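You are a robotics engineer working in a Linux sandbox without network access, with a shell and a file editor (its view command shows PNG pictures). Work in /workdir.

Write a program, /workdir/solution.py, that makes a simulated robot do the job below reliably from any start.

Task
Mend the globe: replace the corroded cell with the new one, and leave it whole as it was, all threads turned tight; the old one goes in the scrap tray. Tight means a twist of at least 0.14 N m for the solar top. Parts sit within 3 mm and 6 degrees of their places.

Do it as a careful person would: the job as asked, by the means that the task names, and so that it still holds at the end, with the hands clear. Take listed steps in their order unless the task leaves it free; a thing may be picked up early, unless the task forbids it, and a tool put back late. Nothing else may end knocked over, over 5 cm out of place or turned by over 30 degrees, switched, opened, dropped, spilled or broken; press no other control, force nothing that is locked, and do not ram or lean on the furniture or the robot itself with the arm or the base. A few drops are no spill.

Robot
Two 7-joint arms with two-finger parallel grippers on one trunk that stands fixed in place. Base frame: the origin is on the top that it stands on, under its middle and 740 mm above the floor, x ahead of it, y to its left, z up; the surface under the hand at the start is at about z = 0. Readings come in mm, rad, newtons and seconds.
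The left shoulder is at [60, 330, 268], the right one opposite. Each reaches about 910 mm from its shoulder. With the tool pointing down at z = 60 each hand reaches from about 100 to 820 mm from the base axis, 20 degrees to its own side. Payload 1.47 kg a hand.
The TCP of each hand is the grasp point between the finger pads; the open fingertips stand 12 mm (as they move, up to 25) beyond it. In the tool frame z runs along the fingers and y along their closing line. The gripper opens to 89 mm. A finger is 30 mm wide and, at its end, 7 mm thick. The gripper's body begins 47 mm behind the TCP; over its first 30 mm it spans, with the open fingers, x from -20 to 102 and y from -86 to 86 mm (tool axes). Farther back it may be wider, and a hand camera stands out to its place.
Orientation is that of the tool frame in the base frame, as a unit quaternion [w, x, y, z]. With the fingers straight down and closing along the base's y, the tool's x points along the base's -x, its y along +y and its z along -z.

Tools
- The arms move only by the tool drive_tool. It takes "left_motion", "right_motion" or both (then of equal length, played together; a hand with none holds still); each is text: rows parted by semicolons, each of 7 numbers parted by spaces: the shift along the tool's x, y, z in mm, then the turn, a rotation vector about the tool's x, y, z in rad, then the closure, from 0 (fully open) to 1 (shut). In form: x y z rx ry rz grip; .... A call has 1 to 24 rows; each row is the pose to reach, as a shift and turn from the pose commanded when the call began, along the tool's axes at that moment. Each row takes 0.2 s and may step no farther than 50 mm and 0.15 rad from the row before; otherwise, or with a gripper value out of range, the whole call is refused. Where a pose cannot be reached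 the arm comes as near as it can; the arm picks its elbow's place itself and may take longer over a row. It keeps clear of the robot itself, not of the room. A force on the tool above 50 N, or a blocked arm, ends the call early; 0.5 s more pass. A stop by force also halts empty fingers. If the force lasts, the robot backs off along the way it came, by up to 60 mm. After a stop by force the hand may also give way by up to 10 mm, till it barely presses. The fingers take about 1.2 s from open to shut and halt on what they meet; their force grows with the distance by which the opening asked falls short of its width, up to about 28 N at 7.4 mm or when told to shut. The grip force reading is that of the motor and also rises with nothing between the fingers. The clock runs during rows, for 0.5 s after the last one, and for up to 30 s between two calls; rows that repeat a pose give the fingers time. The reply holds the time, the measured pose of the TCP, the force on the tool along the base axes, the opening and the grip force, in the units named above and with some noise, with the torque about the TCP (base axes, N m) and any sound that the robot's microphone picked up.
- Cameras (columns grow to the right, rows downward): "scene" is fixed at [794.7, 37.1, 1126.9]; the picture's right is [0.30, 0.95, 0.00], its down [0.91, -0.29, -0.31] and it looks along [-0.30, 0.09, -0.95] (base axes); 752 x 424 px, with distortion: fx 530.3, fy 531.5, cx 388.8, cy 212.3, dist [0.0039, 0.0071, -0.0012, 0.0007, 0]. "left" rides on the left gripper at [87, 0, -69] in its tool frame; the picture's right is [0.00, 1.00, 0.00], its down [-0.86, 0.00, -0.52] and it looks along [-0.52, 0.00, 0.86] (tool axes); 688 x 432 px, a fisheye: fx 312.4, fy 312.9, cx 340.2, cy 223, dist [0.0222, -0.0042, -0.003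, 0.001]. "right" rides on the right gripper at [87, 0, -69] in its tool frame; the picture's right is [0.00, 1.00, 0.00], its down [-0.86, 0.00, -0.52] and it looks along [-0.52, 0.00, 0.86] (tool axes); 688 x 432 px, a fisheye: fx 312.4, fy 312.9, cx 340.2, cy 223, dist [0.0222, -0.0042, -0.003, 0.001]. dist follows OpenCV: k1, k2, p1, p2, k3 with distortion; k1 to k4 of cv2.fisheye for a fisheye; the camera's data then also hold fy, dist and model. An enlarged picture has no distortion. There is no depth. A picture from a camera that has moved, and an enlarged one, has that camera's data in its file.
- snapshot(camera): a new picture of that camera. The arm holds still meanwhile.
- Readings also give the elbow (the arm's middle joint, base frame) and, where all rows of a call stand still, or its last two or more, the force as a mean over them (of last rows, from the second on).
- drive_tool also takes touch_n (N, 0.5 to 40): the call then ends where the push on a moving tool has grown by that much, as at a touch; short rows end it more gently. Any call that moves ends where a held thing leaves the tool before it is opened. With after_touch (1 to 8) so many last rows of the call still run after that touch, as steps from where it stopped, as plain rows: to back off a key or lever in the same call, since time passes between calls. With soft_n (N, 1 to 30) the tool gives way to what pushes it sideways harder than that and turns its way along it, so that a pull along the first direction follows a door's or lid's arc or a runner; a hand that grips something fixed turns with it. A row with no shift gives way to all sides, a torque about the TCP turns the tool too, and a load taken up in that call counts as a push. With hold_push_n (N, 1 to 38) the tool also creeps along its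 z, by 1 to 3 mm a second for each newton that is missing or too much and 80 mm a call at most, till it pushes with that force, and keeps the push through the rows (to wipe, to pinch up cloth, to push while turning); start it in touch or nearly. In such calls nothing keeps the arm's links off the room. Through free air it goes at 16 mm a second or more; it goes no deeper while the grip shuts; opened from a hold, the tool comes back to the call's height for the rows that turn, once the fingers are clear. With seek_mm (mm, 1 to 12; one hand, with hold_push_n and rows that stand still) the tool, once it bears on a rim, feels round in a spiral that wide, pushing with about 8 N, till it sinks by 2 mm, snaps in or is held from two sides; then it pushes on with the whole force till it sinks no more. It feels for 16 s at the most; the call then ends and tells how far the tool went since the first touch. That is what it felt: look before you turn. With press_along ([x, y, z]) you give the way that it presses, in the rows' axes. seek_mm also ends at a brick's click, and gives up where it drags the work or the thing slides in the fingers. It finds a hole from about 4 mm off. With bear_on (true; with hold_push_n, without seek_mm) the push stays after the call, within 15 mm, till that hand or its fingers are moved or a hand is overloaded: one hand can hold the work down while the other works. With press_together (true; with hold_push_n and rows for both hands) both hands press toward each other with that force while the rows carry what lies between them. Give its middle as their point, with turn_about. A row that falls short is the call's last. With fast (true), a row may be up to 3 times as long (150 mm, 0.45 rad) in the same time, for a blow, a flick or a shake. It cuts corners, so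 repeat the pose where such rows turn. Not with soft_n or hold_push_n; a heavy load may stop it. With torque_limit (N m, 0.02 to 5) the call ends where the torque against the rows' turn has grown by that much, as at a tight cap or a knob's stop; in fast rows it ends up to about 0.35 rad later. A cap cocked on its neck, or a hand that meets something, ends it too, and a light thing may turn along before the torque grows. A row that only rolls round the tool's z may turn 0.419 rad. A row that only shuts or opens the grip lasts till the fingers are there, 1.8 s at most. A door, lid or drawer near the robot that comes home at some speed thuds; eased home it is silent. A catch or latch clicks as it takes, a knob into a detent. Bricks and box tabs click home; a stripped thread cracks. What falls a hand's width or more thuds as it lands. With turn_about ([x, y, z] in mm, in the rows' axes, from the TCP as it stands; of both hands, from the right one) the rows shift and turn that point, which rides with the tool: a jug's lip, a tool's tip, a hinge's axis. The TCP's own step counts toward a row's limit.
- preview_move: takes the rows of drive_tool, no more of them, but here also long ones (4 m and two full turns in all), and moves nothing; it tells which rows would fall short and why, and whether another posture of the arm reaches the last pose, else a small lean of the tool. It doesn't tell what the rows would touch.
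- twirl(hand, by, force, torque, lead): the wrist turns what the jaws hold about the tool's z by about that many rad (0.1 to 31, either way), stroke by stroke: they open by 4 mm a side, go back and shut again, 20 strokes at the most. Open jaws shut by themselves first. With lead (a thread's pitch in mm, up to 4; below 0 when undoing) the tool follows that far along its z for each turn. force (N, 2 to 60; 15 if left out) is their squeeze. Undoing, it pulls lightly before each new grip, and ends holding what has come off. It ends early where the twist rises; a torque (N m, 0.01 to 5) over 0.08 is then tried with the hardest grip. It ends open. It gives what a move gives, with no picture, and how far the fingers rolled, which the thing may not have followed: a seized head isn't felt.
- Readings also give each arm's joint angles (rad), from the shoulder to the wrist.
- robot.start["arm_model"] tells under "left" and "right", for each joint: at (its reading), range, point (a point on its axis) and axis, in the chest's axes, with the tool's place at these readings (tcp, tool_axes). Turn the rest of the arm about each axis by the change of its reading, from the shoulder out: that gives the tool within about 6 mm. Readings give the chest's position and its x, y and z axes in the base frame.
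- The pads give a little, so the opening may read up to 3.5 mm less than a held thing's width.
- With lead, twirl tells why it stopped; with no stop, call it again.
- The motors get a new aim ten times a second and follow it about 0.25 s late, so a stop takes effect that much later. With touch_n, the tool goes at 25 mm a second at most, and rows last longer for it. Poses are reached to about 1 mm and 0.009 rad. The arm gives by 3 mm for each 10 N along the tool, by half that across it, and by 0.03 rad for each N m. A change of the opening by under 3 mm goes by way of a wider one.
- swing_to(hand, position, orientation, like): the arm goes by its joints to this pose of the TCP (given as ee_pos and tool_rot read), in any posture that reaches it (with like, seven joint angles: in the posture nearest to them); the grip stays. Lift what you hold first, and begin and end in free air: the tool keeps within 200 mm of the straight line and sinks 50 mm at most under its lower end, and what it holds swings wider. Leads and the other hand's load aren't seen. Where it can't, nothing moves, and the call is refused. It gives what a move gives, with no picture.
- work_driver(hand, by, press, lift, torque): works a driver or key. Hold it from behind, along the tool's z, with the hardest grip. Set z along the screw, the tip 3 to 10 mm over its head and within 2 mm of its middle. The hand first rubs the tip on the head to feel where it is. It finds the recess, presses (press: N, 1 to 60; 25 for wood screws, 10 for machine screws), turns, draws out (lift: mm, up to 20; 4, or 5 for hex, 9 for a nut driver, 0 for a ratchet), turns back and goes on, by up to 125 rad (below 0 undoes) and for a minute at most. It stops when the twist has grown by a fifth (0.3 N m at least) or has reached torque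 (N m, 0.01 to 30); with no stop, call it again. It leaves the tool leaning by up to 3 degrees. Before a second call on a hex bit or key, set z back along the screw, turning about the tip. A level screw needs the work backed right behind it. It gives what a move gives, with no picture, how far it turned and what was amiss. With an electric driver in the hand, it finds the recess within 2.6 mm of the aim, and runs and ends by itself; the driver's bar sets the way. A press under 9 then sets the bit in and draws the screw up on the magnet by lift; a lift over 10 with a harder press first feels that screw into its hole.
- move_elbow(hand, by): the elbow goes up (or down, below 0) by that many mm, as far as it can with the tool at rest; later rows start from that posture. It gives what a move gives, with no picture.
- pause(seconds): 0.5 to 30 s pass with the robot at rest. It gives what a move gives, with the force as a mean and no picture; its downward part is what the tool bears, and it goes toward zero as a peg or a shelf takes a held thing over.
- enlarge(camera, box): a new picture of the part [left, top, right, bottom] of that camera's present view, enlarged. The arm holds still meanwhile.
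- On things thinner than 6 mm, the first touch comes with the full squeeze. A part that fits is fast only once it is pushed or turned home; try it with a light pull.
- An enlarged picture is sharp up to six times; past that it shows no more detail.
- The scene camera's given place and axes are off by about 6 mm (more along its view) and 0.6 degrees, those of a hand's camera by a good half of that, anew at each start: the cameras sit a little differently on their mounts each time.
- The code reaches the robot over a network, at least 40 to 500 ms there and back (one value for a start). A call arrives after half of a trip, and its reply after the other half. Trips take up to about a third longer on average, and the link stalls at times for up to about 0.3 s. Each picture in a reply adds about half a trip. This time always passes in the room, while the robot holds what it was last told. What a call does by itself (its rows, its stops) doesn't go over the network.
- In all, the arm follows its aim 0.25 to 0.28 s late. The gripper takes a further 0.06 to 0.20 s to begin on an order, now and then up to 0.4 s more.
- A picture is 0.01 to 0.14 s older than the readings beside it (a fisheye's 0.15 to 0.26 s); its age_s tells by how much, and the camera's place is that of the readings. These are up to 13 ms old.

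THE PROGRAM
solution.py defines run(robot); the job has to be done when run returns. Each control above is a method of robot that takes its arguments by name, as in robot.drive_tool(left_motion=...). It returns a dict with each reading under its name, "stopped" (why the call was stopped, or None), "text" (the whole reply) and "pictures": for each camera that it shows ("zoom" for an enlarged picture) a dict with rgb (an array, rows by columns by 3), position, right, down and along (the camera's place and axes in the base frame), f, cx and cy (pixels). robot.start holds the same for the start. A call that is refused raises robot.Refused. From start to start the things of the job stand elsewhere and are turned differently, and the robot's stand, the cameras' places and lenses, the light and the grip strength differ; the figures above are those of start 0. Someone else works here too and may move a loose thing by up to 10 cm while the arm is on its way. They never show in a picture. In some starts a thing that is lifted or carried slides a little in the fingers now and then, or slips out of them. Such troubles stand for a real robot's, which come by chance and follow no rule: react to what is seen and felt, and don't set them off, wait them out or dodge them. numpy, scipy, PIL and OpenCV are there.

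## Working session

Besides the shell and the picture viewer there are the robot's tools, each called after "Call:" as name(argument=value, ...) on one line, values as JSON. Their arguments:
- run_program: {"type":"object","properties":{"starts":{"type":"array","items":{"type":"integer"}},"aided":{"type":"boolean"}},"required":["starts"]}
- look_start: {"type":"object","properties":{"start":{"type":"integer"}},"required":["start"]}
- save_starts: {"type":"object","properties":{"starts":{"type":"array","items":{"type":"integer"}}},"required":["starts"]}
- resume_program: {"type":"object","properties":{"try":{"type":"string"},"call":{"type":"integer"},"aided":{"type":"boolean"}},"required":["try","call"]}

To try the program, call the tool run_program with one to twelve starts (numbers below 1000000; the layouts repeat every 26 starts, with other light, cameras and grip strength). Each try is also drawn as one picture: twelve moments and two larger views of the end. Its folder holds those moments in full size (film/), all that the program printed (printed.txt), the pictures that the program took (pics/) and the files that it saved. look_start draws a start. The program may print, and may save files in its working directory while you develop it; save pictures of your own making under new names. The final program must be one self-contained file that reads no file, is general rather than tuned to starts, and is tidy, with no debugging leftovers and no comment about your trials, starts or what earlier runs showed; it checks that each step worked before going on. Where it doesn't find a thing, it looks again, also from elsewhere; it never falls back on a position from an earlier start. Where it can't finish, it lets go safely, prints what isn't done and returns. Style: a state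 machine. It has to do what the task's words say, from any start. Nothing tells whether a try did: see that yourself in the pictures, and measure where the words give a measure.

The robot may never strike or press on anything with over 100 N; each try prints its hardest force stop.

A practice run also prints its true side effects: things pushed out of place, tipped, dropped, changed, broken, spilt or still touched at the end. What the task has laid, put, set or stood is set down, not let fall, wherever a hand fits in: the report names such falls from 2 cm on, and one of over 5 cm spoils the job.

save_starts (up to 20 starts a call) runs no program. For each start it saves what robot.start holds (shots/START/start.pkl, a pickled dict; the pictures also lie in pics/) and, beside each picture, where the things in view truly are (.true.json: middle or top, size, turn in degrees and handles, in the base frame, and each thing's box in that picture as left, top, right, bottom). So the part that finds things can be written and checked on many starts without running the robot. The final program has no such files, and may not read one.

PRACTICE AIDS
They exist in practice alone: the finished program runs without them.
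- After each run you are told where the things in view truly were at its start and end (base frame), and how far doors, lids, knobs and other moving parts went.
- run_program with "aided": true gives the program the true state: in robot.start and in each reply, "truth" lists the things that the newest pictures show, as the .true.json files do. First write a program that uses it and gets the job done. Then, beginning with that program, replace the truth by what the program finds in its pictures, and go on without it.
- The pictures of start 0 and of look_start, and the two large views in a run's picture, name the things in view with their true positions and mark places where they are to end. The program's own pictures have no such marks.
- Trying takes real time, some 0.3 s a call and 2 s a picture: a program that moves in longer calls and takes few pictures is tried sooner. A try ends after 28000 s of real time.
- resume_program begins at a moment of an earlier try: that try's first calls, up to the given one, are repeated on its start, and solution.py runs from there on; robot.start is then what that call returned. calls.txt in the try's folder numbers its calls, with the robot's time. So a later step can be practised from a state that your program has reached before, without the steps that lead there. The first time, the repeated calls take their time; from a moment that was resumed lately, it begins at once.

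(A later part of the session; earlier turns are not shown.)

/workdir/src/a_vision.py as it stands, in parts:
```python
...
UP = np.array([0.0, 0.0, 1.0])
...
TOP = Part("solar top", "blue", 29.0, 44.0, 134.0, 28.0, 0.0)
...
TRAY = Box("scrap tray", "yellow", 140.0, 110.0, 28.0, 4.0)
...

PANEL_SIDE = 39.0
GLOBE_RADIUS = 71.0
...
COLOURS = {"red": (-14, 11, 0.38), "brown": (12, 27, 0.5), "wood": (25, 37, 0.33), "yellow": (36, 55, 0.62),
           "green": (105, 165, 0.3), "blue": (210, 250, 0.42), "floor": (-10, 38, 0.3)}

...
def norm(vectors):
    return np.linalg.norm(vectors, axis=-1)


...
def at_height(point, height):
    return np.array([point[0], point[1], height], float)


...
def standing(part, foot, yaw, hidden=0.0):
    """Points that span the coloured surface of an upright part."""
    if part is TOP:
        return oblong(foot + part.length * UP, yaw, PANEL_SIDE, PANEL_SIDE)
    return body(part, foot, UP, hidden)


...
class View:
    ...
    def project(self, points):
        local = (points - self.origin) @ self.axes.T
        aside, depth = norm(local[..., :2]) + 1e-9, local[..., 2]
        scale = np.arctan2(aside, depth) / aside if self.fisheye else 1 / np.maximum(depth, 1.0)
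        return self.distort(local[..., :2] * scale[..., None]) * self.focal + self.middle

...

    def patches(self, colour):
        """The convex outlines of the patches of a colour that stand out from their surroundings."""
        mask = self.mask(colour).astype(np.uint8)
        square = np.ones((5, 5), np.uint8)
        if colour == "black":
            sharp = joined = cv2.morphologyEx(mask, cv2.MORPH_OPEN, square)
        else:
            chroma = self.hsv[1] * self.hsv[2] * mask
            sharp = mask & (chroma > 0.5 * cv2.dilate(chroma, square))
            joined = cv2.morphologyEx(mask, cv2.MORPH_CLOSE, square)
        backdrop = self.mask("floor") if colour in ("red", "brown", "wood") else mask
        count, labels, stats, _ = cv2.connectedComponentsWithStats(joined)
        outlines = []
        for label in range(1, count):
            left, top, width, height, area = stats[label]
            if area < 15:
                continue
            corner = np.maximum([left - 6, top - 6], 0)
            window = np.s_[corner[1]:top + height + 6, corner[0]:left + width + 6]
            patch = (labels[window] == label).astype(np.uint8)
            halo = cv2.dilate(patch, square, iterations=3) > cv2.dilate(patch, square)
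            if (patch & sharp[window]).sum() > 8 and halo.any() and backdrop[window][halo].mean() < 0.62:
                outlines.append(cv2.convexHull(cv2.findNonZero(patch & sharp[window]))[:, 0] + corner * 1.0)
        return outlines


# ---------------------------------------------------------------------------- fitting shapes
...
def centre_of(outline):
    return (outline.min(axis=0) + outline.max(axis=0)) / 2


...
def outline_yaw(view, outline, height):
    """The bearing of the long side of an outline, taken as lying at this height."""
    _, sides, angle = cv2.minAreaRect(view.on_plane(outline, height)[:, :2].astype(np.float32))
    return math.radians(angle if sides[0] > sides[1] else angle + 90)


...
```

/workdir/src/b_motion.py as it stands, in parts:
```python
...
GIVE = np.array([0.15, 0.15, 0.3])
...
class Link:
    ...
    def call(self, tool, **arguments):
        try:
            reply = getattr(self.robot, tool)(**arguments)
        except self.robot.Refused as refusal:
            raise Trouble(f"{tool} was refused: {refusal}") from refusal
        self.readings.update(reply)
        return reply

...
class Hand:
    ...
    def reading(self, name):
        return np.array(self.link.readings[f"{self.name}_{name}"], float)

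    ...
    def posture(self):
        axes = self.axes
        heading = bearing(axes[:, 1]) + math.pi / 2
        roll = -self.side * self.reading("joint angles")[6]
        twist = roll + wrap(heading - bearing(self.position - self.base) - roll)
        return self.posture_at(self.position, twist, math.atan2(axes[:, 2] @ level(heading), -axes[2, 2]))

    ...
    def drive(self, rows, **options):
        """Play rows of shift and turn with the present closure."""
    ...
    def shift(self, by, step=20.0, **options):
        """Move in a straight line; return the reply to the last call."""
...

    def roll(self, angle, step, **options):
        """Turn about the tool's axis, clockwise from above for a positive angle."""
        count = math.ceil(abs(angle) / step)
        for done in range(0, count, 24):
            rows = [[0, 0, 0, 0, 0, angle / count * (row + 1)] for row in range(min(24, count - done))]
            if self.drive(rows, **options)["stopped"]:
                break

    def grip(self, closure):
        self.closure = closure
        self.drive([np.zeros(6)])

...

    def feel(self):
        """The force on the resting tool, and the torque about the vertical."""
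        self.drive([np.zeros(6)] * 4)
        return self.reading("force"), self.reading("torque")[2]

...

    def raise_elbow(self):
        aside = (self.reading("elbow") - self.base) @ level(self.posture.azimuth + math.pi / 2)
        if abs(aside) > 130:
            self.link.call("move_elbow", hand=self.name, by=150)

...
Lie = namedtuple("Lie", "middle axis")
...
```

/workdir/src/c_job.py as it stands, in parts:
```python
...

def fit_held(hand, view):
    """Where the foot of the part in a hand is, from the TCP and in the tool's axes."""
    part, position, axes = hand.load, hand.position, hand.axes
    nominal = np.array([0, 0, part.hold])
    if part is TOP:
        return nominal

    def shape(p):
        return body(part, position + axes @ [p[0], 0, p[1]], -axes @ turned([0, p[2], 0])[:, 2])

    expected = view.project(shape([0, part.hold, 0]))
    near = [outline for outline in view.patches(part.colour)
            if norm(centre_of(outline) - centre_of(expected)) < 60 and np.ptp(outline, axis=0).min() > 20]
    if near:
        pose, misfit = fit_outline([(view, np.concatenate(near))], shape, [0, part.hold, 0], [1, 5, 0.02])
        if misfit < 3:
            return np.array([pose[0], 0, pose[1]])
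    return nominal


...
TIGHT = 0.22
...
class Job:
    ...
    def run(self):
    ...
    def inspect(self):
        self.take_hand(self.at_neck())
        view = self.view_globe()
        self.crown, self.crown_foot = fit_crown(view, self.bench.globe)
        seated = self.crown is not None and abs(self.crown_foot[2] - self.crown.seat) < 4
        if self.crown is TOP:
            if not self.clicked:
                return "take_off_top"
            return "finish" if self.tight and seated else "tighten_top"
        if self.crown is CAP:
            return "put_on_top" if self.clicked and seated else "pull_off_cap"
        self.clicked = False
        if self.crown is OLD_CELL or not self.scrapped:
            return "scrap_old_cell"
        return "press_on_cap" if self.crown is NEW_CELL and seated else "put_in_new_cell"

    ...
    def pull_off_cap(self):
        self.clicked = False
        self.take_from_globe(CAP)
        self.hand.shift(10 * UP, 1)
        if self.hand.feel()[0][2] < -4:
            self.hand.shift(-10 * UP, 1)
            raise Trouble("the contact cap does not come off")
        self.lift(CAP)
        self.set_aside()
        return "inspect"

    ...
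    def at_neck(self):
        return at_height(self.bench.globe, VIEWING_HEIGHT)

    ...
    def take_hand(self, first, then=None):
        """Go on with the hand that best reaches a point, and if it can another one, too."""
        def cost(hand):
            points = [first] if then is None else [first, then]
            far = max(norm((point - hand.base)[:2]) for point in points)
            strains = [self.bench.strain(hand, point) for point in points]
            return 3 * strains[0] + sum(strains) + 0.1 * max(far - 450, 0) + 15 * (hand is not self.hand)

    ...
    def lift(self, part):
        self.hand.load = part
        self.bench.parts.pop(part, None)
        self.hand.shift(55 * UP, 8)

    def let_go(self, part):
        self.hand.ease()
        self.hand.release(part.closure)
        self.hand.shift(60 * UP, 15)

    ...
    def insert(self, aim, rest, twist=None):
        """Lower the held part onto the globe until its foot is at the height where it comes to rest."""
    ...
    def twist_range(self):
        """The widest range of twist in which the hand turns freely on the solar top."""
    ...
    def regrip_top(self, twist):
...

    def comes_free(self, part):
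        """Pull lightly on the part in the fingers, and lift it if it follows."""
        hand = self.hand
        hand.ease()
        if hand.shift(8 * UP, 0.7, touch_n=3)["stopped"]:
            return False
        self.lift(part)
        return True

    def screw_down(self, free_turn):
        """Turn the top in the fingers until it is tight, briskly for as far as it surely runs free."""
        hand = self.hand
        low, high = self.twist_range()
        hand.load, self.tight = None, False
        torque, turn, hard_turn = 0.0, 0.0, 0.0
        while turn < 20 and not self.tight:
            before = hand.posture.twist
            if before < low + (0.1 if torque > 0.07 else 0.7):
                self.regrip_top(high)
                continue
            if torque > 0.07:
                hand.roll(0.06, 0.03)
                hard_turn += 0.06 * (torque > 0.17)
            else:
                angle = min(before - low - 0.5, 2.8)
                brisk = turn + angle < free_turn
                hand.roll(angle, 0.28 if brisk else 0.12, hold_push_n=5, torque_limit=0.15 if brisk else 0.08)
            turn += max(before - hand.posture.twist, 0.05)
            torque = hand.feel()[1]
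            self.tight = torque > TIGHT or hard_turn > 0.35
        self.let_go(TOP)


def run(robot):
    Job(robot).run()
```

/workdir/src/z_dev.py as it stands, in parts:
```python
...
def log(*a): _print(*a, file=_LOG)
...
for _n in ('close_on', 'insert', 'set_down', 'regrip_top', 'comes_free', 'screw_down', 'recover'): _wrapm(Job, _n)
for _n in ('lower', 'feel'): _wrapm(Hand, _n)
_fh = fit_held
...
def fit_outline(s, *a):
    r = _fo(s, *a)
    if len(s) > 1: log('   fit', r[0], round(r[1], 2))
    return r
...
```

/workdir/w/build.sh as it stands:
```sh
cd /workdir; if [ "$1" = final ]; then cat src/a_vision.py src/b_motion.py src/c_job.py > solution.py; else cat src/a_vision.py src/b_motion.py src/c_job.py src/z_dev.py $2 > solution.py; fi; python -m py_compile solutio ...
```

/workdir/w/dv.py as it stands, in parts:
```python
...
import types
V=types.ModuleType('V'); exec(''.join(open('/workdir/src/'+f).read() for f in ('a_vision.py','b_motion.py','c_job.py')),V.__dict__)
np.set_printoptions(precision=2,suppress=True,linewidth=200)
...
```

View /tmp/m1.png

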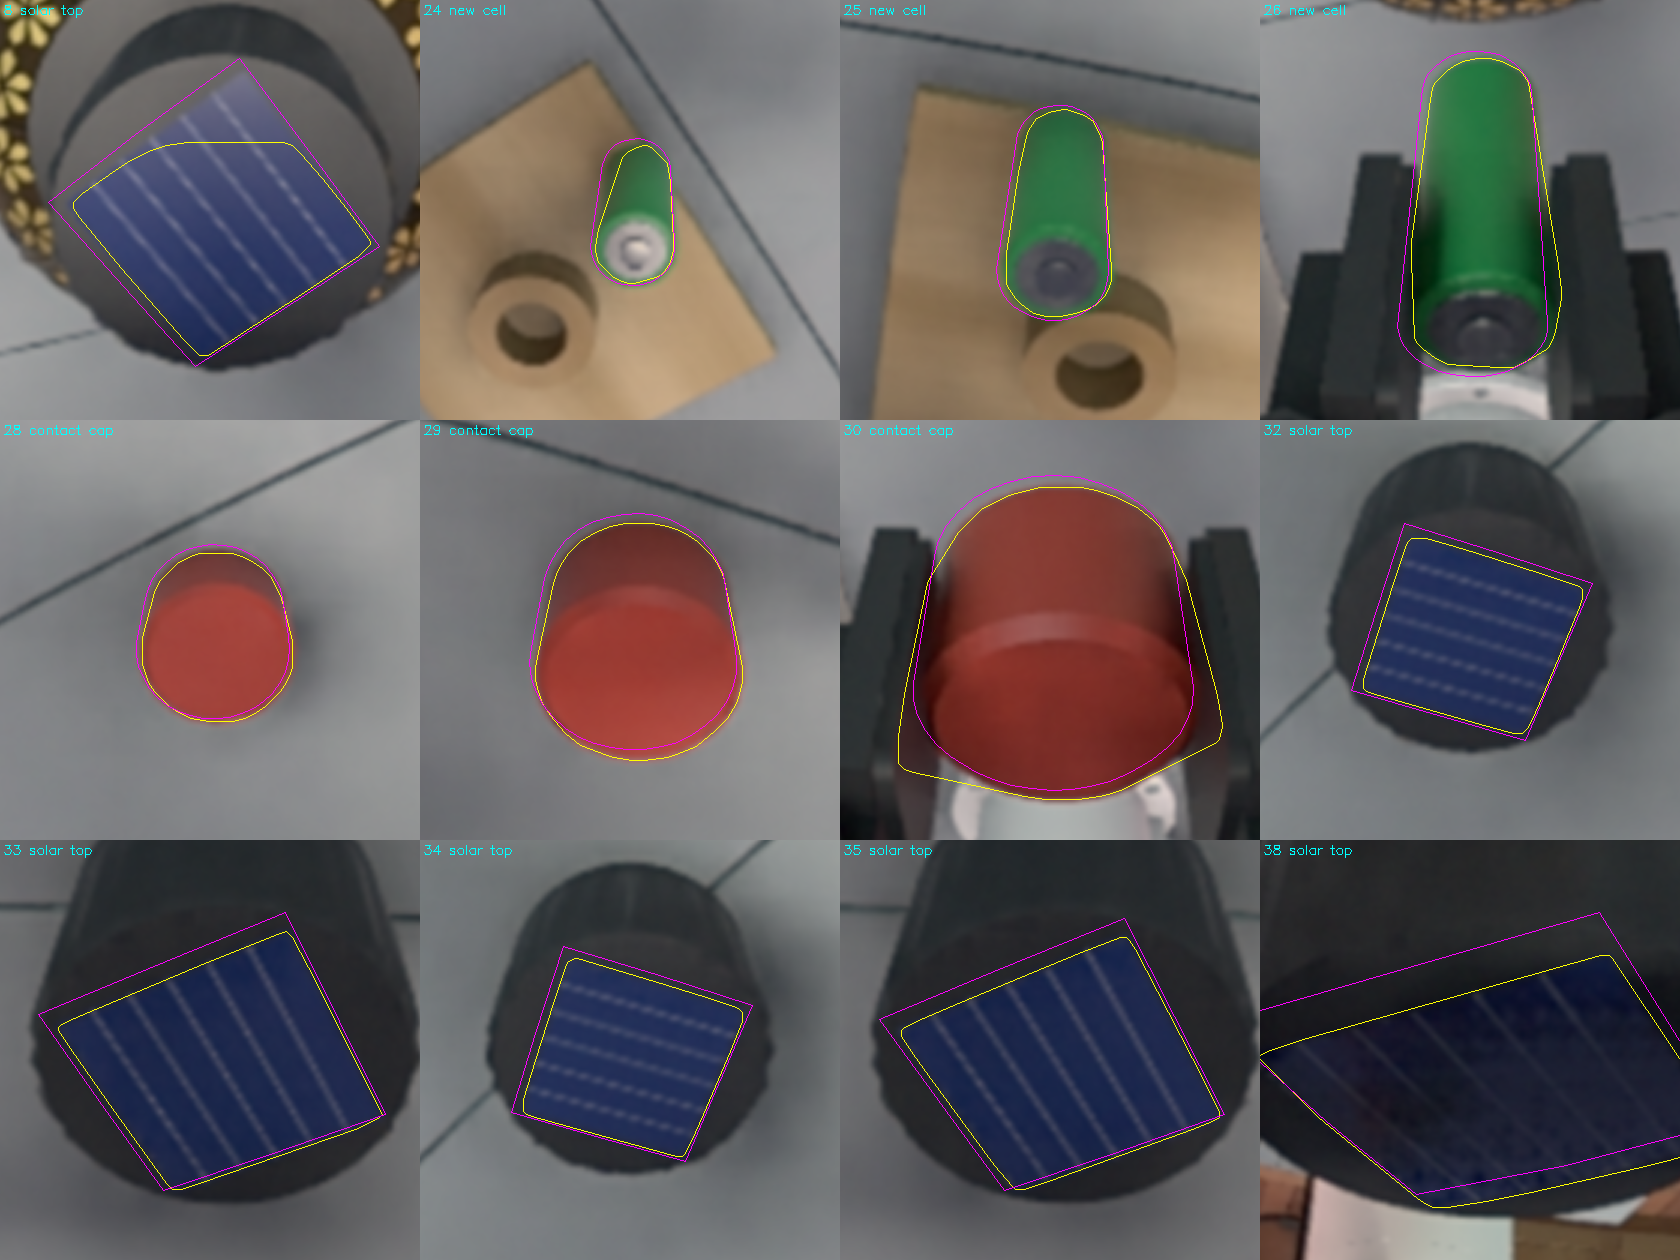

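```bash
cd /workdir && cat > w/ed.py <<'E'
def sub(f,a,b):
    f='/workdir/src/'+f; s=open(f).read(); assert s.count(a)==1,(s.count(a),a[:60]); open(f,'w').write(s.replace(a,b))
def between(f,a,b,new):
    f='/workdir/src/'+f; s=open(f).read(); assert s.count(a)==1,(s.count(a),a); i=s.index(a); j=s.index(b,i+1) if b else len(s); open(f,'w').write(s[:i]+new+s[j:])
A,B,C,D='a_vision.py','b_motion.py','c_job.py','z_dev.py'
E
python - <<'E'
import sys; sys.path.insert(0,'w')
from ed import *
sub(A,'PANEL_SIDE = 39.0','PANEL_SIDE = 36.0')
sub(A,'"green": (105, 165, 0.3), "blue": (210, 250, 0.42)','"green": (90, 170, 0.3), "blue": (213, 248, 0.26)')
between(A,'    def patches(self, colour):','\n\n# -----','''    def patches(self, colour):
        """The convex outlines of the patches of a colour that stand out from their surroundings."""
        mask, square = self.mask(colour).astype(np.uint8), np.ones((5, 5), np.uint8)
        hue, saturation, value = self.hsv
        if colour == "black":
            mask = cv2.morphologyEx(mask, cv2.MORPH_OPEN, square)
            strength = mask.astype(np.float32)
        else:
            strength = saturation * value * np.cos(np.radians(hue - sum(COLOURS[colour][:2]) / 2))
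            mask = cv2.morphologyEx(mask, cv2.MORPH_CLOSE, square)
        strong = strength > 0.5 * cv2.dilate(strength * mask, square)
        backdrop = self.mask("floor") if colour in ("red", "brown", "wood") else mask
        _, labels, stats, _ = cv2.connectedComponentsWithStats(mask)
        outlines = []
        for label in np.flatnonzero(stats[1:, cv2.CC_STAT_AREA] >= 15) + 1:
            left, top, width, height, _ = stats[label]
            corner = np.maximum([left - 6, top - 6], 0)
            window = np.s_[corner[1]:top + height + 6, corner[0]:left + width + 6]
            patch = (labels[window] == label).astype(np.uint8)
            halo = cv2.dilate(patch, square, iterations=3) > cv2.dilate(patch, square)
            core = strong[window] & (strength[window] > 0.28 * np.median(strength[window][patch > 0]))
            core = cv2.dilate(patch, square[:3, :3]) & core
            if core.sum() > 8 and halo.any() and backdrop[window][halo].mean() < 0.62:
                outlines.append(cv2.convexHull(cv2.findNonZero(core))[:, 0] + corner * 1.0)
        return outlines
''')
between(B,'    def roll(self','    def grip(','''    def roll(self, angle, step, **options):
        """Turn about the tool's axis, clockwise from above for a positive angle; tell if it was stopped."""
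        count = math.ceil(abs(angle) / step)
        rows = [[0, 0, 0, 0, 0, angle * (row + 1) / count] for row in range(count)]
        return bool(self.drive(rows, **options)["stopped"])

''')
between(B,'    def feel(self','    def raise_elbow','''    def force(self):
        """The mean force on the resting tool."""
        self.drive([np.zeros(6)] * 3)
        return self.reading("force")

    def torque(self):
        """The mean torque about the vertical with which a thread resists being tightened."""
        samples = [self.reading("torque")[2]]
        for _ in range(3):
            self.link.call("pause", seconds=0.5)
            samples.append(self.reading("torque")[2])
        return np.mean(samples)

    def ease(self):
        """Give way to whatever presses on the tool."""
        self.shift(self.force() * GIVE)

''')
sub(C,'self.hand.feel()[0][2] < -4','self.hand.force()[2] < -4')
sub(C,'        hand.feel()\n        self.locate_globe','        self.link.call("pause", seconds=0.5)\n        self.locate_globe')
between(C,'    def comes_free(','\n\ndef run(robot)','''    def comes_free(self, part):
        """Pull lightly on the part in the fingers, and lift it if it follows."""
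        hand = self.hand
        hand.ease()
        for _ in range(6):
            hand.shift(1.5 * UP)
            if hand.force()[2] < -3.5:
                return False
        self.lift(part)
        return True

    def screw_down(self, free_turn):
        """Turn the top in the fingers until it is tight, briskly for as far as it surely runs free.

        Once it resists, it is turned in small steps, with a push that keeps the globe from turning along.
        """
        hand = self.hand
        low, high = self.twist_range()
        hand.load, self.tight = None, False
        turn, small_steps, hard_steps = 0.0, 0, 0
        while turn < 22 and not self.tight:
            if hand.posture.twist < low + (0.1 if small_steps else 0.8):
                self.regrip_top(high)
            before = hand.posture.twist
            if small_steps:
                hand.roll(0.06, 0.02, hold_push_n=9)
                torque = hand.torque()
                small_steps = 4 if torque > 0.09 else small_steps - 1
                hard_steps += torque > 0.17
                self.tight = torque > TIGHT or hard_steps > 5
            else:
                angle = min(before - low - 0.5, 2.8)
                step, limit = (0.28, 0.15) if turn + angle < free_turn else (0.12, 0.08)
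                if hand.roll(angle, step, hold_push_n=5, torque_limit=limit) or hand.torque() > 0.08:
                    small_steps = 4
            turn += max(before - hand.posture.twist, 0.2)
        self.let_go(TOP)
''')
sub(C,'''            return 3 * strains[0] + sum(strains) + 0.1 * max(far - 450, 0) + 15 * (hand is not self.hand)''',
'''            return 3 * strains[0] + sum(strains) + 0.1 * max(far - 450, 0) + 25 * (hand is not self.hand)''')
sub(C,'''        self.take_hand(self.at_neck())
''','''        self.take_hand(self.at_neck(), None if self.hand else at_height(self.bench.boxes[TRAY], 100))
''')
between(C,'def fit_held(','\n\n# -----','''def fit_held(hand, view):
    """Where the foot of the part in a hand is, from the TCP and in the tool's axes."""
    part, position, axes = hand.load, hand.position, hand.axes

    def shape(p):
        return standing(part, position + axes @ [p[0], 0, p[1]], p[2])

    expected = view.project(shape([0, part.hold, 0]))
    near = [outline for outline in view.patches(part.colour)
            if norm(centre_of(outline) - centre_of(expected)) < 60 and np.ptp(outline, axis=0).min() > 20]
    if near:
        outline = np.concatenate(near)
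        yaw = outline_yaw(view, outline, position[2] + part.length - part.hold)
        pose, misfit = fit_outline([(view, outline)], shape, [0, part.hold, yaw], [1, 5, 1])
        if misfit < 3:
            return np.array([pose[0], 0, pose[1]])
    return np.array([0, 0, part.hold])
''')
sub(D,"('lower', 'feel')","('lower', 'torque')")
E
sh w/build.sh dev
```

```text
1341 solution.py
```

Call:
run_program(starts=[17,6,8,16,24,0], aided=true)

```text
start 17: the program ran to its end; ended at 691 s after 412 calls; force stops 0; side effects: none; picture: runs/015_start17/film.png
truly, at the start (base frame, mm): globe lantern middle [267.0, -1.0, 72.0], turned 68.0 degrees; new cell middle [441.0, 143.0, 33.0], turned 131.0 degrees; solar top middle [267.0, -1.0, 156.0], turned 68.0 degrees; scrap tray top [99.0, -114.0, 4.0], turned 34.0 degrees; cell board middle [398.0, 162.0, 12.0], turned 44.0 degrees; globe lantern leaflet middle [369.0, 409.0, 133.0], turned 38.0 degrees; scrap tray middle [99.0, -114.0, 14.0], turned 34.0 degrees
truly, at the end (base frame, mm): globe lantern middle [271.0, -2.0, 72.0], turned 69.0 degrees; new cell middle [375.0, 276.0, 9.0], turned -43.0 degrees; contact cap middle [371.0, -180.0, 13.0], turned -10.0 degrees; solar top middle [471.0, -42.0, 22.0], turned 54.0 degrees; corroded cell middle [101.0, -116.0, 29.0], turned 57.0 degrees; scrap tray top [99.0, -114.0, 4.0], turned 34.0 degrees; globe lantern leaflet middle [369.0, 409.0, 133.0], turned 38.0 degrees; scrap tray middle [99.0, -114.0, 14.0], turned 34.0 degrees; cell board middle [398.0, 162.0, 12.0], turned 44.0 degrees
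inspect: the globe is not where it was
put_in_new_cell: the new cell met nothing on the globe
put_in_new_cell: the new cell slipped out of the hand
put_in_new_cell: the new cell is nowhere to be seen
put_in_new_cell: the new cell is nowhere to be seen
Not finished: the new cell is not in place under its cap; the solar top is not screwed tight

start 6: the program ran to its end; ended at 179 s after 130 calls; force stops 0; side effects: none; picture: runs/015_start6/film.png
truly, at the start (base frame, mm): globe lantern middle [116.0, -129.0, 72.0], turned -86.0 degrees; new cell middle [12.0, -141.0, 25.0], turned 171.0 degrees; solar top middle [116.0, -129.0, 156.0], turned -86.0 degrees; scrap tray top [224.0, 172.0, 4.0], turned -115.0 degrees; globe lantern leaflet middle [429.0, -352.0, 133.0], turned -71.0 degrees; cell board middle [180.0, -270.0, 12.0], turned -90.0 degrees
truly, at the end (base frame, mm): globe lantern middle [116.0, -129.0, 72.0], turned -86.0 degrees; new cell middle [12.0, -141.0, 25.0], turned 171.0 degrees; solar top middle [116.0, -129.0, 156.0], turned -86.0 degrees; scrap tray top [224.0, 172.0, 4.0], turned -115.0 degrees
inspect: there is no room to turn the solar top
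inspect: there is no room to turn the solar top
inspect: there is no room to turn the solar top
inspect: there is no room to turn the solar top
inspect: there is no room to turn the solar top
inspect: there is no room to turn the solar top
inspect: there is no room to turn the solar top
inspect: there is no room to turn the solar top
inspect: there is no room to turn the solar top
inspect: there is no room to turn the solar top
inspect: there is no room to turn the solar top
inspect: there is no room to turn the solar top
inspect: there is no room to turn the solar top
inspect: there is no room to turn the solar top
inspect: there is no room to turn the solar top
inspect: there is no room to turn the solar top
inspect: there is no room to turn the solar top
inspect: there is no room to turn the solar top
inspect: there is no room to turn the solar top
inspect: there is no room to turn the solar top
inspect: there is no room to turn the solar top
inspect: there is no room to turn the solar top
inspect: there is no room to turn the solar top
inspect: there is no room to turn the solar top
inspect: there is no room to turn the solar top
inspect: there is no room to turn the solar top
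inspect: there is no room to turn the solar top
inspect: there is no room to turn the solar top
inspect: there is no room to turn the solar top
inspect: there is no room to turn the solar top
Not finished: the corroded cell is not in the scrap tray; the new cell is not in place under its cap; the solar top is not screwed tight

start 8: the program ran to its end; ended at 176 s after 129 calls; force stops 0; side effects: none; picture: runs/015_start8/film.png
truly, at the start (base frame, mm): globe lantern middle [160.0, -26.0, 72.0], turned -145.0 degrees; new cell middle [197.0, -219.0, 33.0], turned 113.0 degrees; solar top middle [160.0, -26.0, 156.0], turned -145.0 degrees; scrap tray top [231.0, 217.0, 4.0], turned -62.0 degrees; globe lantern leaflet middle [434.0, -307.0, 133.0], turned -85.0 degrees; scrap tray middle [231.0, 217.0, 14.0], turned -62.0 degrees; cell board middle [231.0, -218.0, 12.0], turned -94.0 degrees
truly, at the end (base frame, mm): globe lantern middle [160.0, -26.0, 72.0], turned -145.0 degrees; new cell middle [197.0, -219.0, 33.0], turned 113.0 degrees; solar top middle [160.0, -26.0, 156.0], turned -145.0 degrees; scrap tray top [231.0, 217.0, 4.0], turned -62.0 degrees; globe lantern leaflet middle [434.0, -307.0, 133.0], turned -85.0 degrees; cell board middle [231.0, -218.0, 12.0], turned -94.0 degrees
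inspect: there is no room to turn the solar top
inspect: there is no room to turn the solar top
inspect: there is no room to turn the solar top
inspect: there is no room to turn the solar top
inspect: there is no room to turn the solar top
inspect: there is no room to turn the solar top
inspect: there is no room to turn the solar top
inspect: there is no room to turn the solar top
inspect: there is no room to turn the solar top
inspect: there is no room to turn the solar top
inspect: there is no room to turn the solar top
inspect: there is no room to turn the solar top
inspect: there is no room to turn the solar top
inspect: there is no room to turn the solar top
inspect: there is no room to turn the solar top
inspect: there is no room to turn the solar top
inspect: there is no room to turn the solar top
inspect: there is no room to turn the solar top
inspect: there is no room to turn the solar top
inspect: there is no room to turn the solar top
inspect: there is no room to turn the solar top
inspect: there is no room to turn the solar top
inspect: there is no room to turn the solar top
inspect: there is no room to turn the solar top
inspect: there is no room to turn the solar top
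inspect: there is no room to turn the solar top
inspect: there is no room to turn the solar top
inspect: there is no room to turn the solar top
inspect: there is no room to turn the solar top
inspect: there is no room to turn the solar top
Not finished: the corroded cell is not in the scrap tray; the new cell is not in place under its cap; the solar top is not screwed tight

start 16: the program ran to its end; ended at 762 s after 425 calls; force stops 0; side effects: none; picture: runs/015_start16/film.png
truly, at the start (base frame, mm): globe lantern middle [479.0, -53.0, 72.0], turned -48.0 degrees; new cell middle [600.0, 81.0, 25.0], turned -122.0 degrees; solar top middle [479.0, -53.0, 156.0], turned -48.0 degrees; scrap tray top [259.0, -34.0, 4.0], turned -21.0 degrees
truly, at the end (base frame, mm): globe lantern middle [480.0, -53.0, 72.0], turned -52.0 degrees; solar top middle [480.0, -53.0, 156.0], turned -81.0 degrees; corroded cell middle [258.0, -32.0, 29.0], turned -39.0 degrees; scrap tray top [259.0, -34.0, 4.0], turned -21.0 degrees
inspect: the globe is not where it was
inspect: the globe is not where it was
inspect: the globe is not where it was
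inspect: the globe is not where it was
put_in_new_cell: the new cell met nothing on the globe
The globe is mended: new cell in, cap clicked home, top tight, old cell in the tray.

start 24: the program ran to its end; ended at 625 s after 332 calls; force stops 0; side effects: none; picture: runs/015_start24/film.png
truly, at the start (base frame, mm): globe lantern middle [486.0, 16.0, 72.0], turned -11.0 degrees; new cell middle [705.0, -102.0, 33.0], turned -8.0 degrees; solar top middle [486.0, 16.0, 156.0], turned -11.0 degrees; scrap tray top [276.0, -88.0, 4.0], turned 1.0 degrees; scrap tray middle [276.0, -88.0, 14.0], turned 1.0 degrees
truly, at the end (base frame, mm): globe lantern middle [487.0, 14.0, 72.0], turned -9.0 degrees; solar top middle [487.0, 14.0, 156.0], turned -115.0 degrees; corroded cell middle [279.0, -87.0, 29.0], turned -49.0 degrees; scrap tray top [276.0, -88.0, 4.0], turned 1.0 degrees
press_on_cap: the fingers missed the contact cap
The globe is mended: new cell in, cap clicked home, top tight, old cell in the tray.

start 0: the program ran to its end; ended at 537 s after 317 calls; force stops 0; side effects: none; picture: runs/015_start0/film.png
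truly, at the start (base frame, mm): globe lantern middle [304.0, 105.0, 72.0], turned 70.0 degrees; new cell middle [600.0, 191.0, 25.0], turned 35.0 degrees; solar top middle [304.0, 105.0, 156.0], turned 70.0 degrees; scrap tray top [212.0, -86.0, 4.0], turned 68.0 degrees; cell board middle [427.0, 244.0, 12.0], turned 77.0 degrees; globe lantern leaflet middle [428.0, 511.0, 133.0], turned 46.0 degrees
truly, at the end (base frame, mm): globe lantern middle [306.0, 105.0, 72.0], turned 73.0 degrees; solar top middle [306.0, 105.0, 156.0], turned -32.0 degrees; corroded cell middle [211.0, -88.0, 29.0], turned 62.0 degrees; scrap tray top [212.0, -86.0, 4.0], turned 68.0 degrees; globe lantern leaflet middle [428.0, 511.0, 133.0], turned 46.0 degrees; cell board middle [427.0, 244.0, 12.0], turned 77.0 degrees
The globe is mended: new cell in, cap clicked home, top tight, old cell in the tray.
```

```bash
cd /workdir && cat > w/s.sh <<'E'
# short log view
cd /workdir; grep -v -e '^\[lower\]' -e '^\[torque\]' -e regrip_top -e move_elbow -e 'torque grew' $1/log.txt | sed 's/ ez=[0-9]*//; s/Mz=[-0-9.]* //; s/array//g; s/Lie(.*) t=/t=/' | cut -c1-${2:-200}
E
sh w/s.sh runs/015_start17; for s in 16 24 0; do echo == $s; sh w/s.sh runs/015_start$s | grep -e ERR -e held -e PRINT -e calib -e ' fit' -e '    >' -e insert | sed 's/ t=.* w=[0-9.]*//'; grep torque\] runs/015_start$s/log.txt | awk '{printf "%.2f ",$3}'; echo; done
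```

```text
[survey] -> inspect  ERR globe lantern [0.6  1.64] leaf=[423.   328.4    0.65] boxes={'scrap tray': ([  93.86, -103.92,    0.57]), 'cell board': ([392.24, 157.78,   2.33])} parts={'new cell': ([437.32
PRINT inspect: the globe is not where it was
[recover] -> None t=30.8 r p=[290.6  39.7 310.2] b=1.97 F=[ 0.1  0.1 -0.2] w=88.4 
[calibrate] -> None t=54.8 r p=[257.9  16.9 249.9] b=-1.98 F=[ 1.1 -0.7  1.3] w=88.4 mount=[0.98 1.45 5.18] [-0.15 -0.29  0.08]
[inspect] -> take_off_top t=59.2 r p=[249.3 -24.7 250.1] b=-0.12 F=[0.8 0.9 1.2] w=88.4 ERR globe lantern [1.14 0.14] crown=solar top [-1.29 -1.13  1.25]
[close_on] solar top [268.14  -0.86 162.  ] -> None t=76.7 r p=[267.5  -0.9 161.8] b=-2.20 F=[-1.9 -2.2 -0.1] w=57.9 
    > 91.8 pause []
    > 113.7 pause []
[comes_free] solar top -> True t=144.3 r p=[270.4  -3.3 229.6] b=2.20 F=[-0.2 -0.1 -0.4] w=56.8 
[set_down] [470. -40.   0.] -> None t=157.9 r p=[471.2 -39.9  89.4] b=1.72 F=[-1.  -0.2 -0.1] w=88.7 
[inspect] -> pull_off_cap t=161.8 r p=[298.1 -16.1 248.1] b=1.71 F=[ 0.1  0.1 -0.4] w=88.7 ERR globe lantern [-0.1  -1.28] crown=contact cap [0.03 0.19 3.7 ]
    > 174.5 drive_tool ['heard: pop']
[close_on] contact cap [270.9   -3.28 171.  ] -> None t=174.5 r p=[270.5  -3.2 171.5] b=1.71 F=[0.7 0.1 0.4] w=33.9 
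[set_down] [ 370. -180.    0.] -> None t=194.8 r p=[ 370.1 -178.5   87.6] b=0.86 F=[-0.3 -0.3  0.5] w=61.9 
[inspect] -> scrap_old_cell t=198.8 r p=[276.3 -33.3 250. ] b=0.73 F=[ 0.2 -0.2 -0.1] w=61.9 ERR globe lantern [-0.34 -0.77] crown=corroded cell [0.29 0.35 0.84]
[close_on] corroded cell [271.79  -2.46 171.  ] -> None t=214.7 r p=[271.8  -2.  170.8] b=0.62 F=[-0.2 -0.4  0.2] w=17.7 
[set_down] [  98.84 -115.59    4.  ] -> None t=234.3 r p=[ 101.9 -116.   120.7] b=0.01 F=[ 0.1 -1.  -0.6] w=45.1 
[inspect] -> put_in_new_cell t=238.3 r p=[255.8 -28.3 248.8] b=0.00 F=[0.  0.2 0.8] w=45.1 ERR globe lantern [ 1.01 -0.38] crown=None None
   fit [441.61 143.2    9.69   2.82] 0.75
[examine] new cell [437.32 138.56  25.  ] -> t=248.3 r p=[436.5 139.2 112.3] b=-1.22 F=[ 0.2  0.1 -0.2] w=88.9 ERR new cell [0.61 0.2  1.69]
[close_on] new cell [441.61 143.2   66.69] -> None t=263.0 r p=[440.7 143.8  66.8] b=-1.22 F=[-0.3 -0.4 -1.3] w=17.5 
   held new cell [-24.     0.    98.01] true [ 1.04 -0.21 58.9 ] tilt 1
PRINT put_in_new_cell: the new cell met nothing on the globe
[set_down] [ 470. -150.    0.] -> None t=301.9 r p=[ 469.2 -150.9  118. ] b=0.49 F=[-0.2 -0.2  0. ] w=44.7 
[recover] -> None t=304.6 r p=[ 470.5 -150.1  178.2] b=0.48 F=[ 0.  -0.1  0. ] w=71.6 
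[inspect] -> put_in_new_cell t=308.4 r p=[265.  -31.8 251.4] b=0.36 F=[-1.  -0.1  0.6] w=71.6 ERR globe lantern [-0.34 -0.59] crown=None None
   fit [ 471.31 -148.91    1.69    0.91] 0.5
[examine] new cell [ 470. -150.   25.] -> t=318.2 r p=[ 466.1 -148.5  112.6] b=0.49 F=[-0.2  0.5 -0.3] w=88.7 ERR new cell [0.31 0.09 1.69]
[close_on] new cell [ 471.31 -148.91   58.69] -> None t=331.2 r p=[ 471.2 -149.5   58.9] b=0.49 F=[-1.2 -0.3  0.2] w=17.5 
   held new cell [-16.72   0.    84.46] true [ 1.09 -0.67 58.49] tilt 1
[insert] [270.66  -2.59   0.  ] 114.0 -> None t=348.1 r p=[272.6  15.  202.7] b=0.43 F=[0.2 0.6 0.9] w=17.5 
[inspect] -> put_in_new_cell t=354.7 r p=[257.6 -30.9 249.4] b=0.13 F=[0.1 0.7 0. ] w=44.4 ERR globe lantern [ 0.93 -0.71] crown=new cell [ -11.47    2.81 -143.57]
[close_on] new cell [271.93  -2.71 171.  ] -> None t=369.2 r p=[272.1  -2.6 171.1] b=0.13 F=[-0.4  0.1  0.3] w=16.5 
   held new cell [15.88  0.   27.57] true [17.92 -0.16 26.91] tilt 0
    > 394.1 drive_tool ['the right tool went since the first touch: [0.2, -10.7, -1.9]']
PRINT put_in_new_cell: the new cell slipped out of the hand
[recover] -> None t=398.8 r p=[263.1 -26.8 227.4] b=0.10 F=[ 0.3 -0.1  0.4] w=26.8 
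[inspect] -> put_in_new_cell t=400.0 r p=[256.1 -27.5 250. ] b=0.01 F=[-0.6  0.4 -0.4] w=26.8 ERR globe lantern [0.2  0.22] crown=new cell [ -4.66   0.06 -60.01]
[close_on] new cell [271.2   -1.78 171.  ] -> None t=417.1 r p=[271.3  -2.1 171.1] b=0.02 F=[-0.1  0.5  0. ] w=17.6 
   held new cell [-19.16   0.    56.07] true [ 7.19 -0.16 35.69] tilt 20
    > 447.8 drive_tool ['the right tool went since the first touch: [-4.3, 1.7, 0.2]']
[insert] [271.2   -1.78   0.  ] 114.0 -> None t=451.1 r p=[279.   18.1 179.5] b=-0.01 F=[1.4 1.  0. ] w=17.6 
    > 454.7 drive_tool ['heard: thud']
[inspect] -> put_in_new_cell t=457.6 r p=[256.4 -26.1 249.9] b=-0.00 F=[ 0.4  0.5 -0.7] w=44.3 ERR globe lantern [-0.13 -0.23] crown=None None
   fit [386.09 265.61  13.84   0.81] 10.93
   fit [386.45 265.31  12.91   0.82] 10.83
   fit [386.4  265.7   13.03   0.81] 10.87
   fit [386.3  265.59  12.52   0.81] 10.93
   fit [386.8  265.49  13.02   0.82] 10.83
[examine] new cell [373.33 277.05  25.  ] -> None t=499.0 r p=[379.5 275.7 112.8] b=-1.95 F=[-0.2  0.  -0.9] w=89.0 
PRINT put_in_new_cell: the new cell is nowhere to be seen
[recover] -> None t=569.1 r p=[152.3 -88.8 430.6] b=-1.20 F=[-0.4 -0.4 -1. ] w=89.0 
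[inspect] -> put_in_new_cell t=573.1 r p=[252.6 -28.4 247.4] b=-0.01 F=[-0.2  0.3 -0.1] w=89.0 ERR globe lantern [ 0.06 -0.71] crown=None None
   fit [383.75 266.82  11.14   0.81] 10.94
   fit [386.94 265.28  14.64   0.81] 10.86
   fit [387.38 265.23  13.76   0.81] 10.93
   fit [386.46 265.35  13.18   0.81] 10.87
   fit [387.25 265.28  13.81   0.81] 10.91
[examine] new cell [373.33 277.05  25.  ] -> None t=612.8 r p=[378.6 276.9 111.2] b=-1.96 F=[ 0.2  0.  -0.1] w=89.0 
PRINT put_in_new_cell: the new cell is nowhere to be seen
[recover] -> None t=681.8 r p=[154.1 -87.6 433.9] b=-1.20 F=[ 0.1  0.5 -0.5] w=89.0 
[inspect] -> put_in_new_cell t=685.9 r p=[253.6 -27.4 249. ] b=-0.00 F=[-0.8  0.   0.7] w=89.0 ERR globe lantern [ 1.07 -0.05] crown=None None
[recover] -> None t=690.5 r p=[253.3 -27.6 307.4] b=-0.00 F=[ 0.3 -0.5  0.4] w=89.0 
PRINT Not finished: the new cell is not in place under its cap; the solar top is not screwed tight
END 690.5 cpu 37.618625573
== 16
[survey] -> inspect  ERR globe lantern [-16.82  -8.99] leaf=[840.2   54.    -0.09] boxes={'scrap tray': ([252.32, -30.07,   2.77]), 'cell board': ([723.55, -84.47,   2.95])} parts={'new cell': ([577.5
PRINT inspect: the globe is not where it was
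PRINT inspect: the globe is not where it was
PRINT inspect: the globe is not where it was
PRINT inspect: the globe is not where it was
[calibrate] -> None mount=[-0.76  2.75 10.67] [-0.37 -0.09  0.47]
[inspect] -> take_off_top ERR globe lantern [ 0.6  -0.42] crown=solar top [-1.99 -1.41 -1.95]
    > 171.1 pause []
    > 192.6 pause []
[inspect] -> pull_off_cap ERR globe lantern [-0.34 -0.9 ] crown=contact cap [ 0.4  -0.25  2.32]
    > 266.2 drive_tool ['heard: pop']
[inspect] -> scrap_old_cell ERR globe lantern [-0.16 -1.18] crown=corroded cell [ 0.36 -0.2   0.41]
[inspect] -> put_in_new_cell ERR globe lantern [ 0.41 -0.86] crown=None None
   fit [599.43  79.59  -0.57   0.05] 0.47
[examine] new cell [577.54  73.76  25.  ] -> ERR new cell [-0.57 -1.41 -0.57]
   held new cell [-24.54   0.    94.71] true [ 0.71 -0.08 55.2 ] tilt 1
PRINT put_in_new_cell: the new cell met nothing on the globe
[inspect] -> put_in_new_cell ERR globe lantern [ 0.85 -0.58] crown=None None
   fit [400.15 128.89  -0.34   0.98] 0.49
[examine] new cell [400. 130.  25.] -> ERR new cell [-0.85 -1.11 -0.34]
   held new cell [ 0.  0. 57.] true [ 1.58  0.36 56.29] tilt 1
    > 457.3 drive_tool ['the right tool went since the first touch: [-1.3, -1.1, -28.1]', 'stopped in row 4 (right hand): it sank and bears again, or is held from two sides; the commanded pose is now 
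[insert] [479.85 -53.58   0.  ] 114.0 -> None 
[inspect] -> press_on_cap ERR globe lantern [ 0.71 -0.56] crown=new cell [0.05 0.11 0.78]
   fit [ 591.24 -248.24    1.39    0.38] 0.54
[examine] contact cap [ 590. -250.   13.] -> ERR contact cap [-0.76 -1.24  1.39]
   held contact cap [ 0.  0. 27.] true [ 1.19  0.53 28.  ] tilt 0
    > 517.1 drive_tool ['the right tool went since the first touch: [-1.0, -0.3, -16.6]', 'stopped in row 4 (right hand): it sank and bears again, or is held from two sides; the commanded pose is now 
[insert] [  0.05   0.11 114.78] 145.0 -> None 
    > 524.1 drive_tool ['heard: snap']
[inspect] -> put_on_top ERR globe lantern [-0.1  -0.74] crown=contact cap [-0.11 -0.25  2.74]
   fit [ 428.41 -252.17    0.62    0.89] 0.68
[examine] solar top [ 430. -250.   22.] -> ERR solar top [-0.59 -1.17  0.62]
   held solar top [-0.77  0.   27.48] true [ 1.92  0.61 28.01] tilt 1
[insert] [479.9  -53.74   0.  ] 138.5 2.2 -> None 
    > 590.5 pause []
    > 591.8 pause []
    > 593.1 pause []
    > 596.3 pause []
    > 597.6 pause []
    > 598.9 pause []
    > 608.2 pause []
    > 616.4 pause []
    > 617.7 pause []
    > 619.0 pause []
    > 623.2 pause []
    > 624.6 pause []
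    > 626.0 pause []
    > 635.6 pause []
    > 646.9 pause []
    > 648.3 pause []
    > 649.7 pause []
    > 652.5 pause []
    > 653.8 pause []
    > 655.1 pause []
    > 657.9 pause []
    > 659.2 pause []
    > 660.6 pause []
    > 663.4 pause []
    > 664.7 pause []
    > 666.1 pause []
    > 668.9 pause []
    > 670.3 pause []
    > 671.7 pause []
    > 674.7 pause []
    > 676.1 pause []
    > 677.4 pause []
[inspect] -> tighten_top ERR globe lantern [-0.46 -0.07] crown=solar top [ -6.85  -6.62 -14.69]
    > 709.7 pause []
    > 711.1 pause []
    > 712.5 pause []
[inspect] -> tighten_top ERR globe lantern [-0.74 -0.37] crown=solar top [ 4.17 -2.93 -7.48]
    > 744.8 pause []
    > 746.1 pause []
    > 747.4 pause []
[inspect] -> finish ERR globe lantern [-1.19 -0.19] crown=solar top [ 1.76 -0.89 -0.9 ]
PRINT The globe is mended: new cell in, cap clicked home, top tight, old cell in the tray.
0.03 0.00 0.03 0.04 0.14 0.15 0.20 0.19 0.21 0.37 0.53 0.25 
== 24
[survey] -> inspect  ERR globe lantern [-26.67  -3.44] leaf=[788.4   62.4    0.13] boxes={'scrap tray': ([281.46, -89.55,   0.03]), 'cell board': ([700.85, -76.69,   1.95])} parts={'new cell': ([ 678.
[calibrate] -> None mount=[ 2.65  0.19 -3.96] [-0.22  0.06  0.22]
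[inspect] -> take_off_top ERR globe lantern [0.45 0.24] crown=solar top [-0.43  1.87 -2.15]
    > 91.7 pause []
    > 113.3 pause []
[inspect] -> pull_off_cap ERR globe lantern [0.34 0.15] crown=contact cap [-0.04  0.07  2.5 ]
    > 188.0 drive_tool ['heard: pop']
[inspect] -> scrap_old_cell ERR globe lantern [0.43 0.02] crown=corroded cell [-0.11 -0.52  2.2 ]
[inspect] -> put_in_new_cell ERR globe lantern [0.36 0.  ] crown=None None
[calibrate] -> None mount=[ 1.91  1.38 -3.55] [-0.26 -0.36  0.43]
   fit [ 704.63 -102.81    7.83    1.45] 1.17
[examine] new cell [ 678.41 -108.15   25.  ] -> ERR new cell [-0.37 -0.81 -0.17]
   held new cell [-1.78  0.   57.64] true [ 0.8   0.   56.31] tilt 0
    > 345.6 drive_tool ['the right tool went since the first touch: [-0.6, -0.8, -27.6]', 'stopped in row 4 (right hand): it sank and bears again, or is held from two sides; the commanded pose is now 
[insert] [489.4   16.46   0.  ] 114.0 -> None 
[inspect] -> press_on_cap ERR globe lantern [-0.08  0.23] crown=new cell [-0.35  0.51  0.74]
   fit [400.37 309.81   0.67   3.02] 0.7
[examine] contact cap [400. 310.  13.] -> ERR contact cap [0.37 0.81 0.67]
PRINT press_on_cap: the fingers missed the contact cap
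[inspect] -> press_on_cap ERR globe lantern [0.24 0.06] crown=new cell [0.14 0.02 2.65]
   fit [338.81 324.17   0.75   1.99] 0.68
[examine] contact cap [400.37 309.81  13.67] -> ERR contact cap [-0.19  1.17  0.75]
   held contact cap [ 0.51  0.   26.85] true [ 0.83  0.2  27.2 ] tilt 0
    > 457.4 drive_tool ['the left tool went since the first touch: [-2.3, 1.2, -17.0]', 'stopped in row 4 (left hand): it sank and bears again, or is held from two sides; the commanded pose is now the
[insert] [  0.14   0.02 116.65] 145.0 -> None 
    > 464.5 drive_tool ['heard: snap']
[inspect] -> put_on_top ERR globe lantern [0.32 0.13] crown=contact cap [-0.09 -0.03  2.57]
   fit [330.04 159.83   0.76   2.43] 0.56
[examine] solar top [330. 160.  22.] -> ERR solar top [0.04 0.83 0.76]
   held solar top [ 0.47  0.   28.03] true [ 0.65 -0.13 29.  ] tilt 1
[insert] [487.32  14.13   0.  ] 138.5 2.2 -> None 
    > 530.6 pause []
    > 532.0 pause []
    > 533.4 pause []
    > 536.5 pause []
    > 537.9 pause []
    > 539.3 pause []
    > 549.0 pause []
    > 557.6 pause []
    > 559.0 pause []
    > 560.4 pause []
    > 564.7 pause []
    > 566.1 pause []
    > 567.5 pause []
    > 577.4 pause []
    > 591.3 pause []
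    > 592.7 pause []
    > 594.1 pause []
    > 597.0 pause []
    > 598.4 pause []
    > 599.8 pause []
    > 602.7 pause []
    > 604.1 pause []
    > 605.5 pause []
    > 608.4 pause []
    > 609.8 pause []
    > 611.2 pause []
[inspect] -> finish ERR globe lantern [0.26 0.23] crown=solar top [-1.78  0.34 -1.37]
PRINT The globe is mended: new cell in, cap clicked home, top tight, old cell in the tray.
0.00 0.02 0.02 0.02 0.15 0.17 0.17 0.23 
== 0
[survey] -> inspect  ERR globe lantern [12.17  0.3 ] leaf=[511.2  436.2    0.82] boxes={'scrap tray': ([210.15, -84.52,   1.2 ]), 'cell board': ([426.38, 243.65,   2.9 ])} parts={'new cell': ([596.82,
[calibrate] -> None mount=[ 0.84 -1.45  0.88] [0.29 0.55 0.02]
[inspect] -> take_off_top ERR globe lantern [-1.28  0.93] crown=solar top [-0.15 -1.38 -0.24]
    > 82.8 pause []
    > 101.7 pause []
[inspect] -> pull_off_cap ERR globe lantern [-0.59  0.93] crown=contact cap [0.3  0.2  2.51]
    > 165.6 drive_tool ['heard: pop']
[inspect] -> scrap_old_cell ERR globe lantern [-0.56  0.91] crown=corroded cell [0.16 0.38 0.82]
[inspect] -> put_in_new_cell ERR globe lantern [-0.85  1.01] crown=None None
[calibrate] -> None mount=[-0.89  1.13 -3.07] [-0.08 -0.46  0.47]
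   fit [599.45 191.13   1.54   2.9 ] 0.61
[examine] new cell [596.82 195.29  25.  ] -> ERR new cell [-0.55  0.13  1.54]
   held new cell [-3.75  0.   61.15] true [ 0.24 -0.22 58.8 ] tilt 1
    > 310.4 drive_tool ['the left tool went since the first touch: [-0.5, 0.5, -27.0]', 'stopped in row 4 (left hand): it sank and bears again, or is held from two sides; the commanded pose is now the
[insert] [304.86 105.52   0.  ] 114.0 -> None 
[inspect] -> press_on_cap ERR globe lantern [-0.08  0.62] crown=new cell [0.06 0.05 3.02]
   fit [ 388.43 -146.85    1.83    2.13] 0.36
[examine] contact cap [ 390. -150.   13.] -> ERR contact cap [-0.57  1.15  1.83]
   held contact cap [ 0.49  0.   26.65] true [ 0.62 -0.14 28.5 ] tilt 0
    > 366.9 drive_tool ['the left tool went since the first touch: [-0.9, 1.8, -16.9]', 'stopped in row 4 (left hand): it sank and bears again, or is held from two sides; the commanded pose is now the
[insert] [  0.06   0.05 117.02] 145.0 -> None 
    > 373.0 drive_tool ['heard: snap']
[inspect] -> put_on_top ERR globe lantern [-0.12  0.42] crown=contact cap [-0.13  0.66  2.74]
   fit [468.38  -9.32   2.43   2.07] 0.5
[examine] solar top [470. -10.  22.] -> ERR solar top [-0.62  0.68  2.43]
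   held solar top [ 0.82  0.   28.01] true [ 2.02  0.29 30.8 ] tilt 0
    > 431.6 drive_tool ['the left tool went since the first touch: [-2.5, -0.7, -5.2]', 'stopped in row 4 (left hand): it sank and bears again, or is held from two sides; the commanded pose is now the
[insert] [304.88 105.42   0.  ] 138.5 2.2 -> None 
    > 439.0 pause []
    > 440.2 pause []
    > 441.4 pause []
    > 444.1 pause []
    > 445.3 pause []
    > 446.6 pause []
    > 454.9 pause []
    > 465.9 pause []
    > 467.1 pause []
    > 468.3 pause []
    > 472.3 pause []
    > 473.5 pause []
    > 474.7 pause []
    > 483.7 pause []
    > 496.6 pause []
    > 497.8 pause []
    > 499.0 pause []
    > 501.5 pause []
    > 502.7 pause []
    > 504.0 pause []
    > 506.6 pause []
    > 507.8 pause []
    > 509.0 pause []
    > 511.6 pause []
    > 512.8 pause []
    > 514.0 pause []
    > 516.6 pause []
    > 517.8 pause []
    > 519.0 pause []
    > 521.6 pause []
    > 522.9 pause []
    > 524.1 pause []
[inspect] -> finish ERR globe lantern [0.44 0.18] crown=solar top [-1.88  1.05 -0.89]
PRINT The globe is mended: new cell in, cap clicked home, top tight, old cell in the tray.
0.03 0.01 0.03 0.01 0.08 0.11 0.17 0.18 0.20 0.26 
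```

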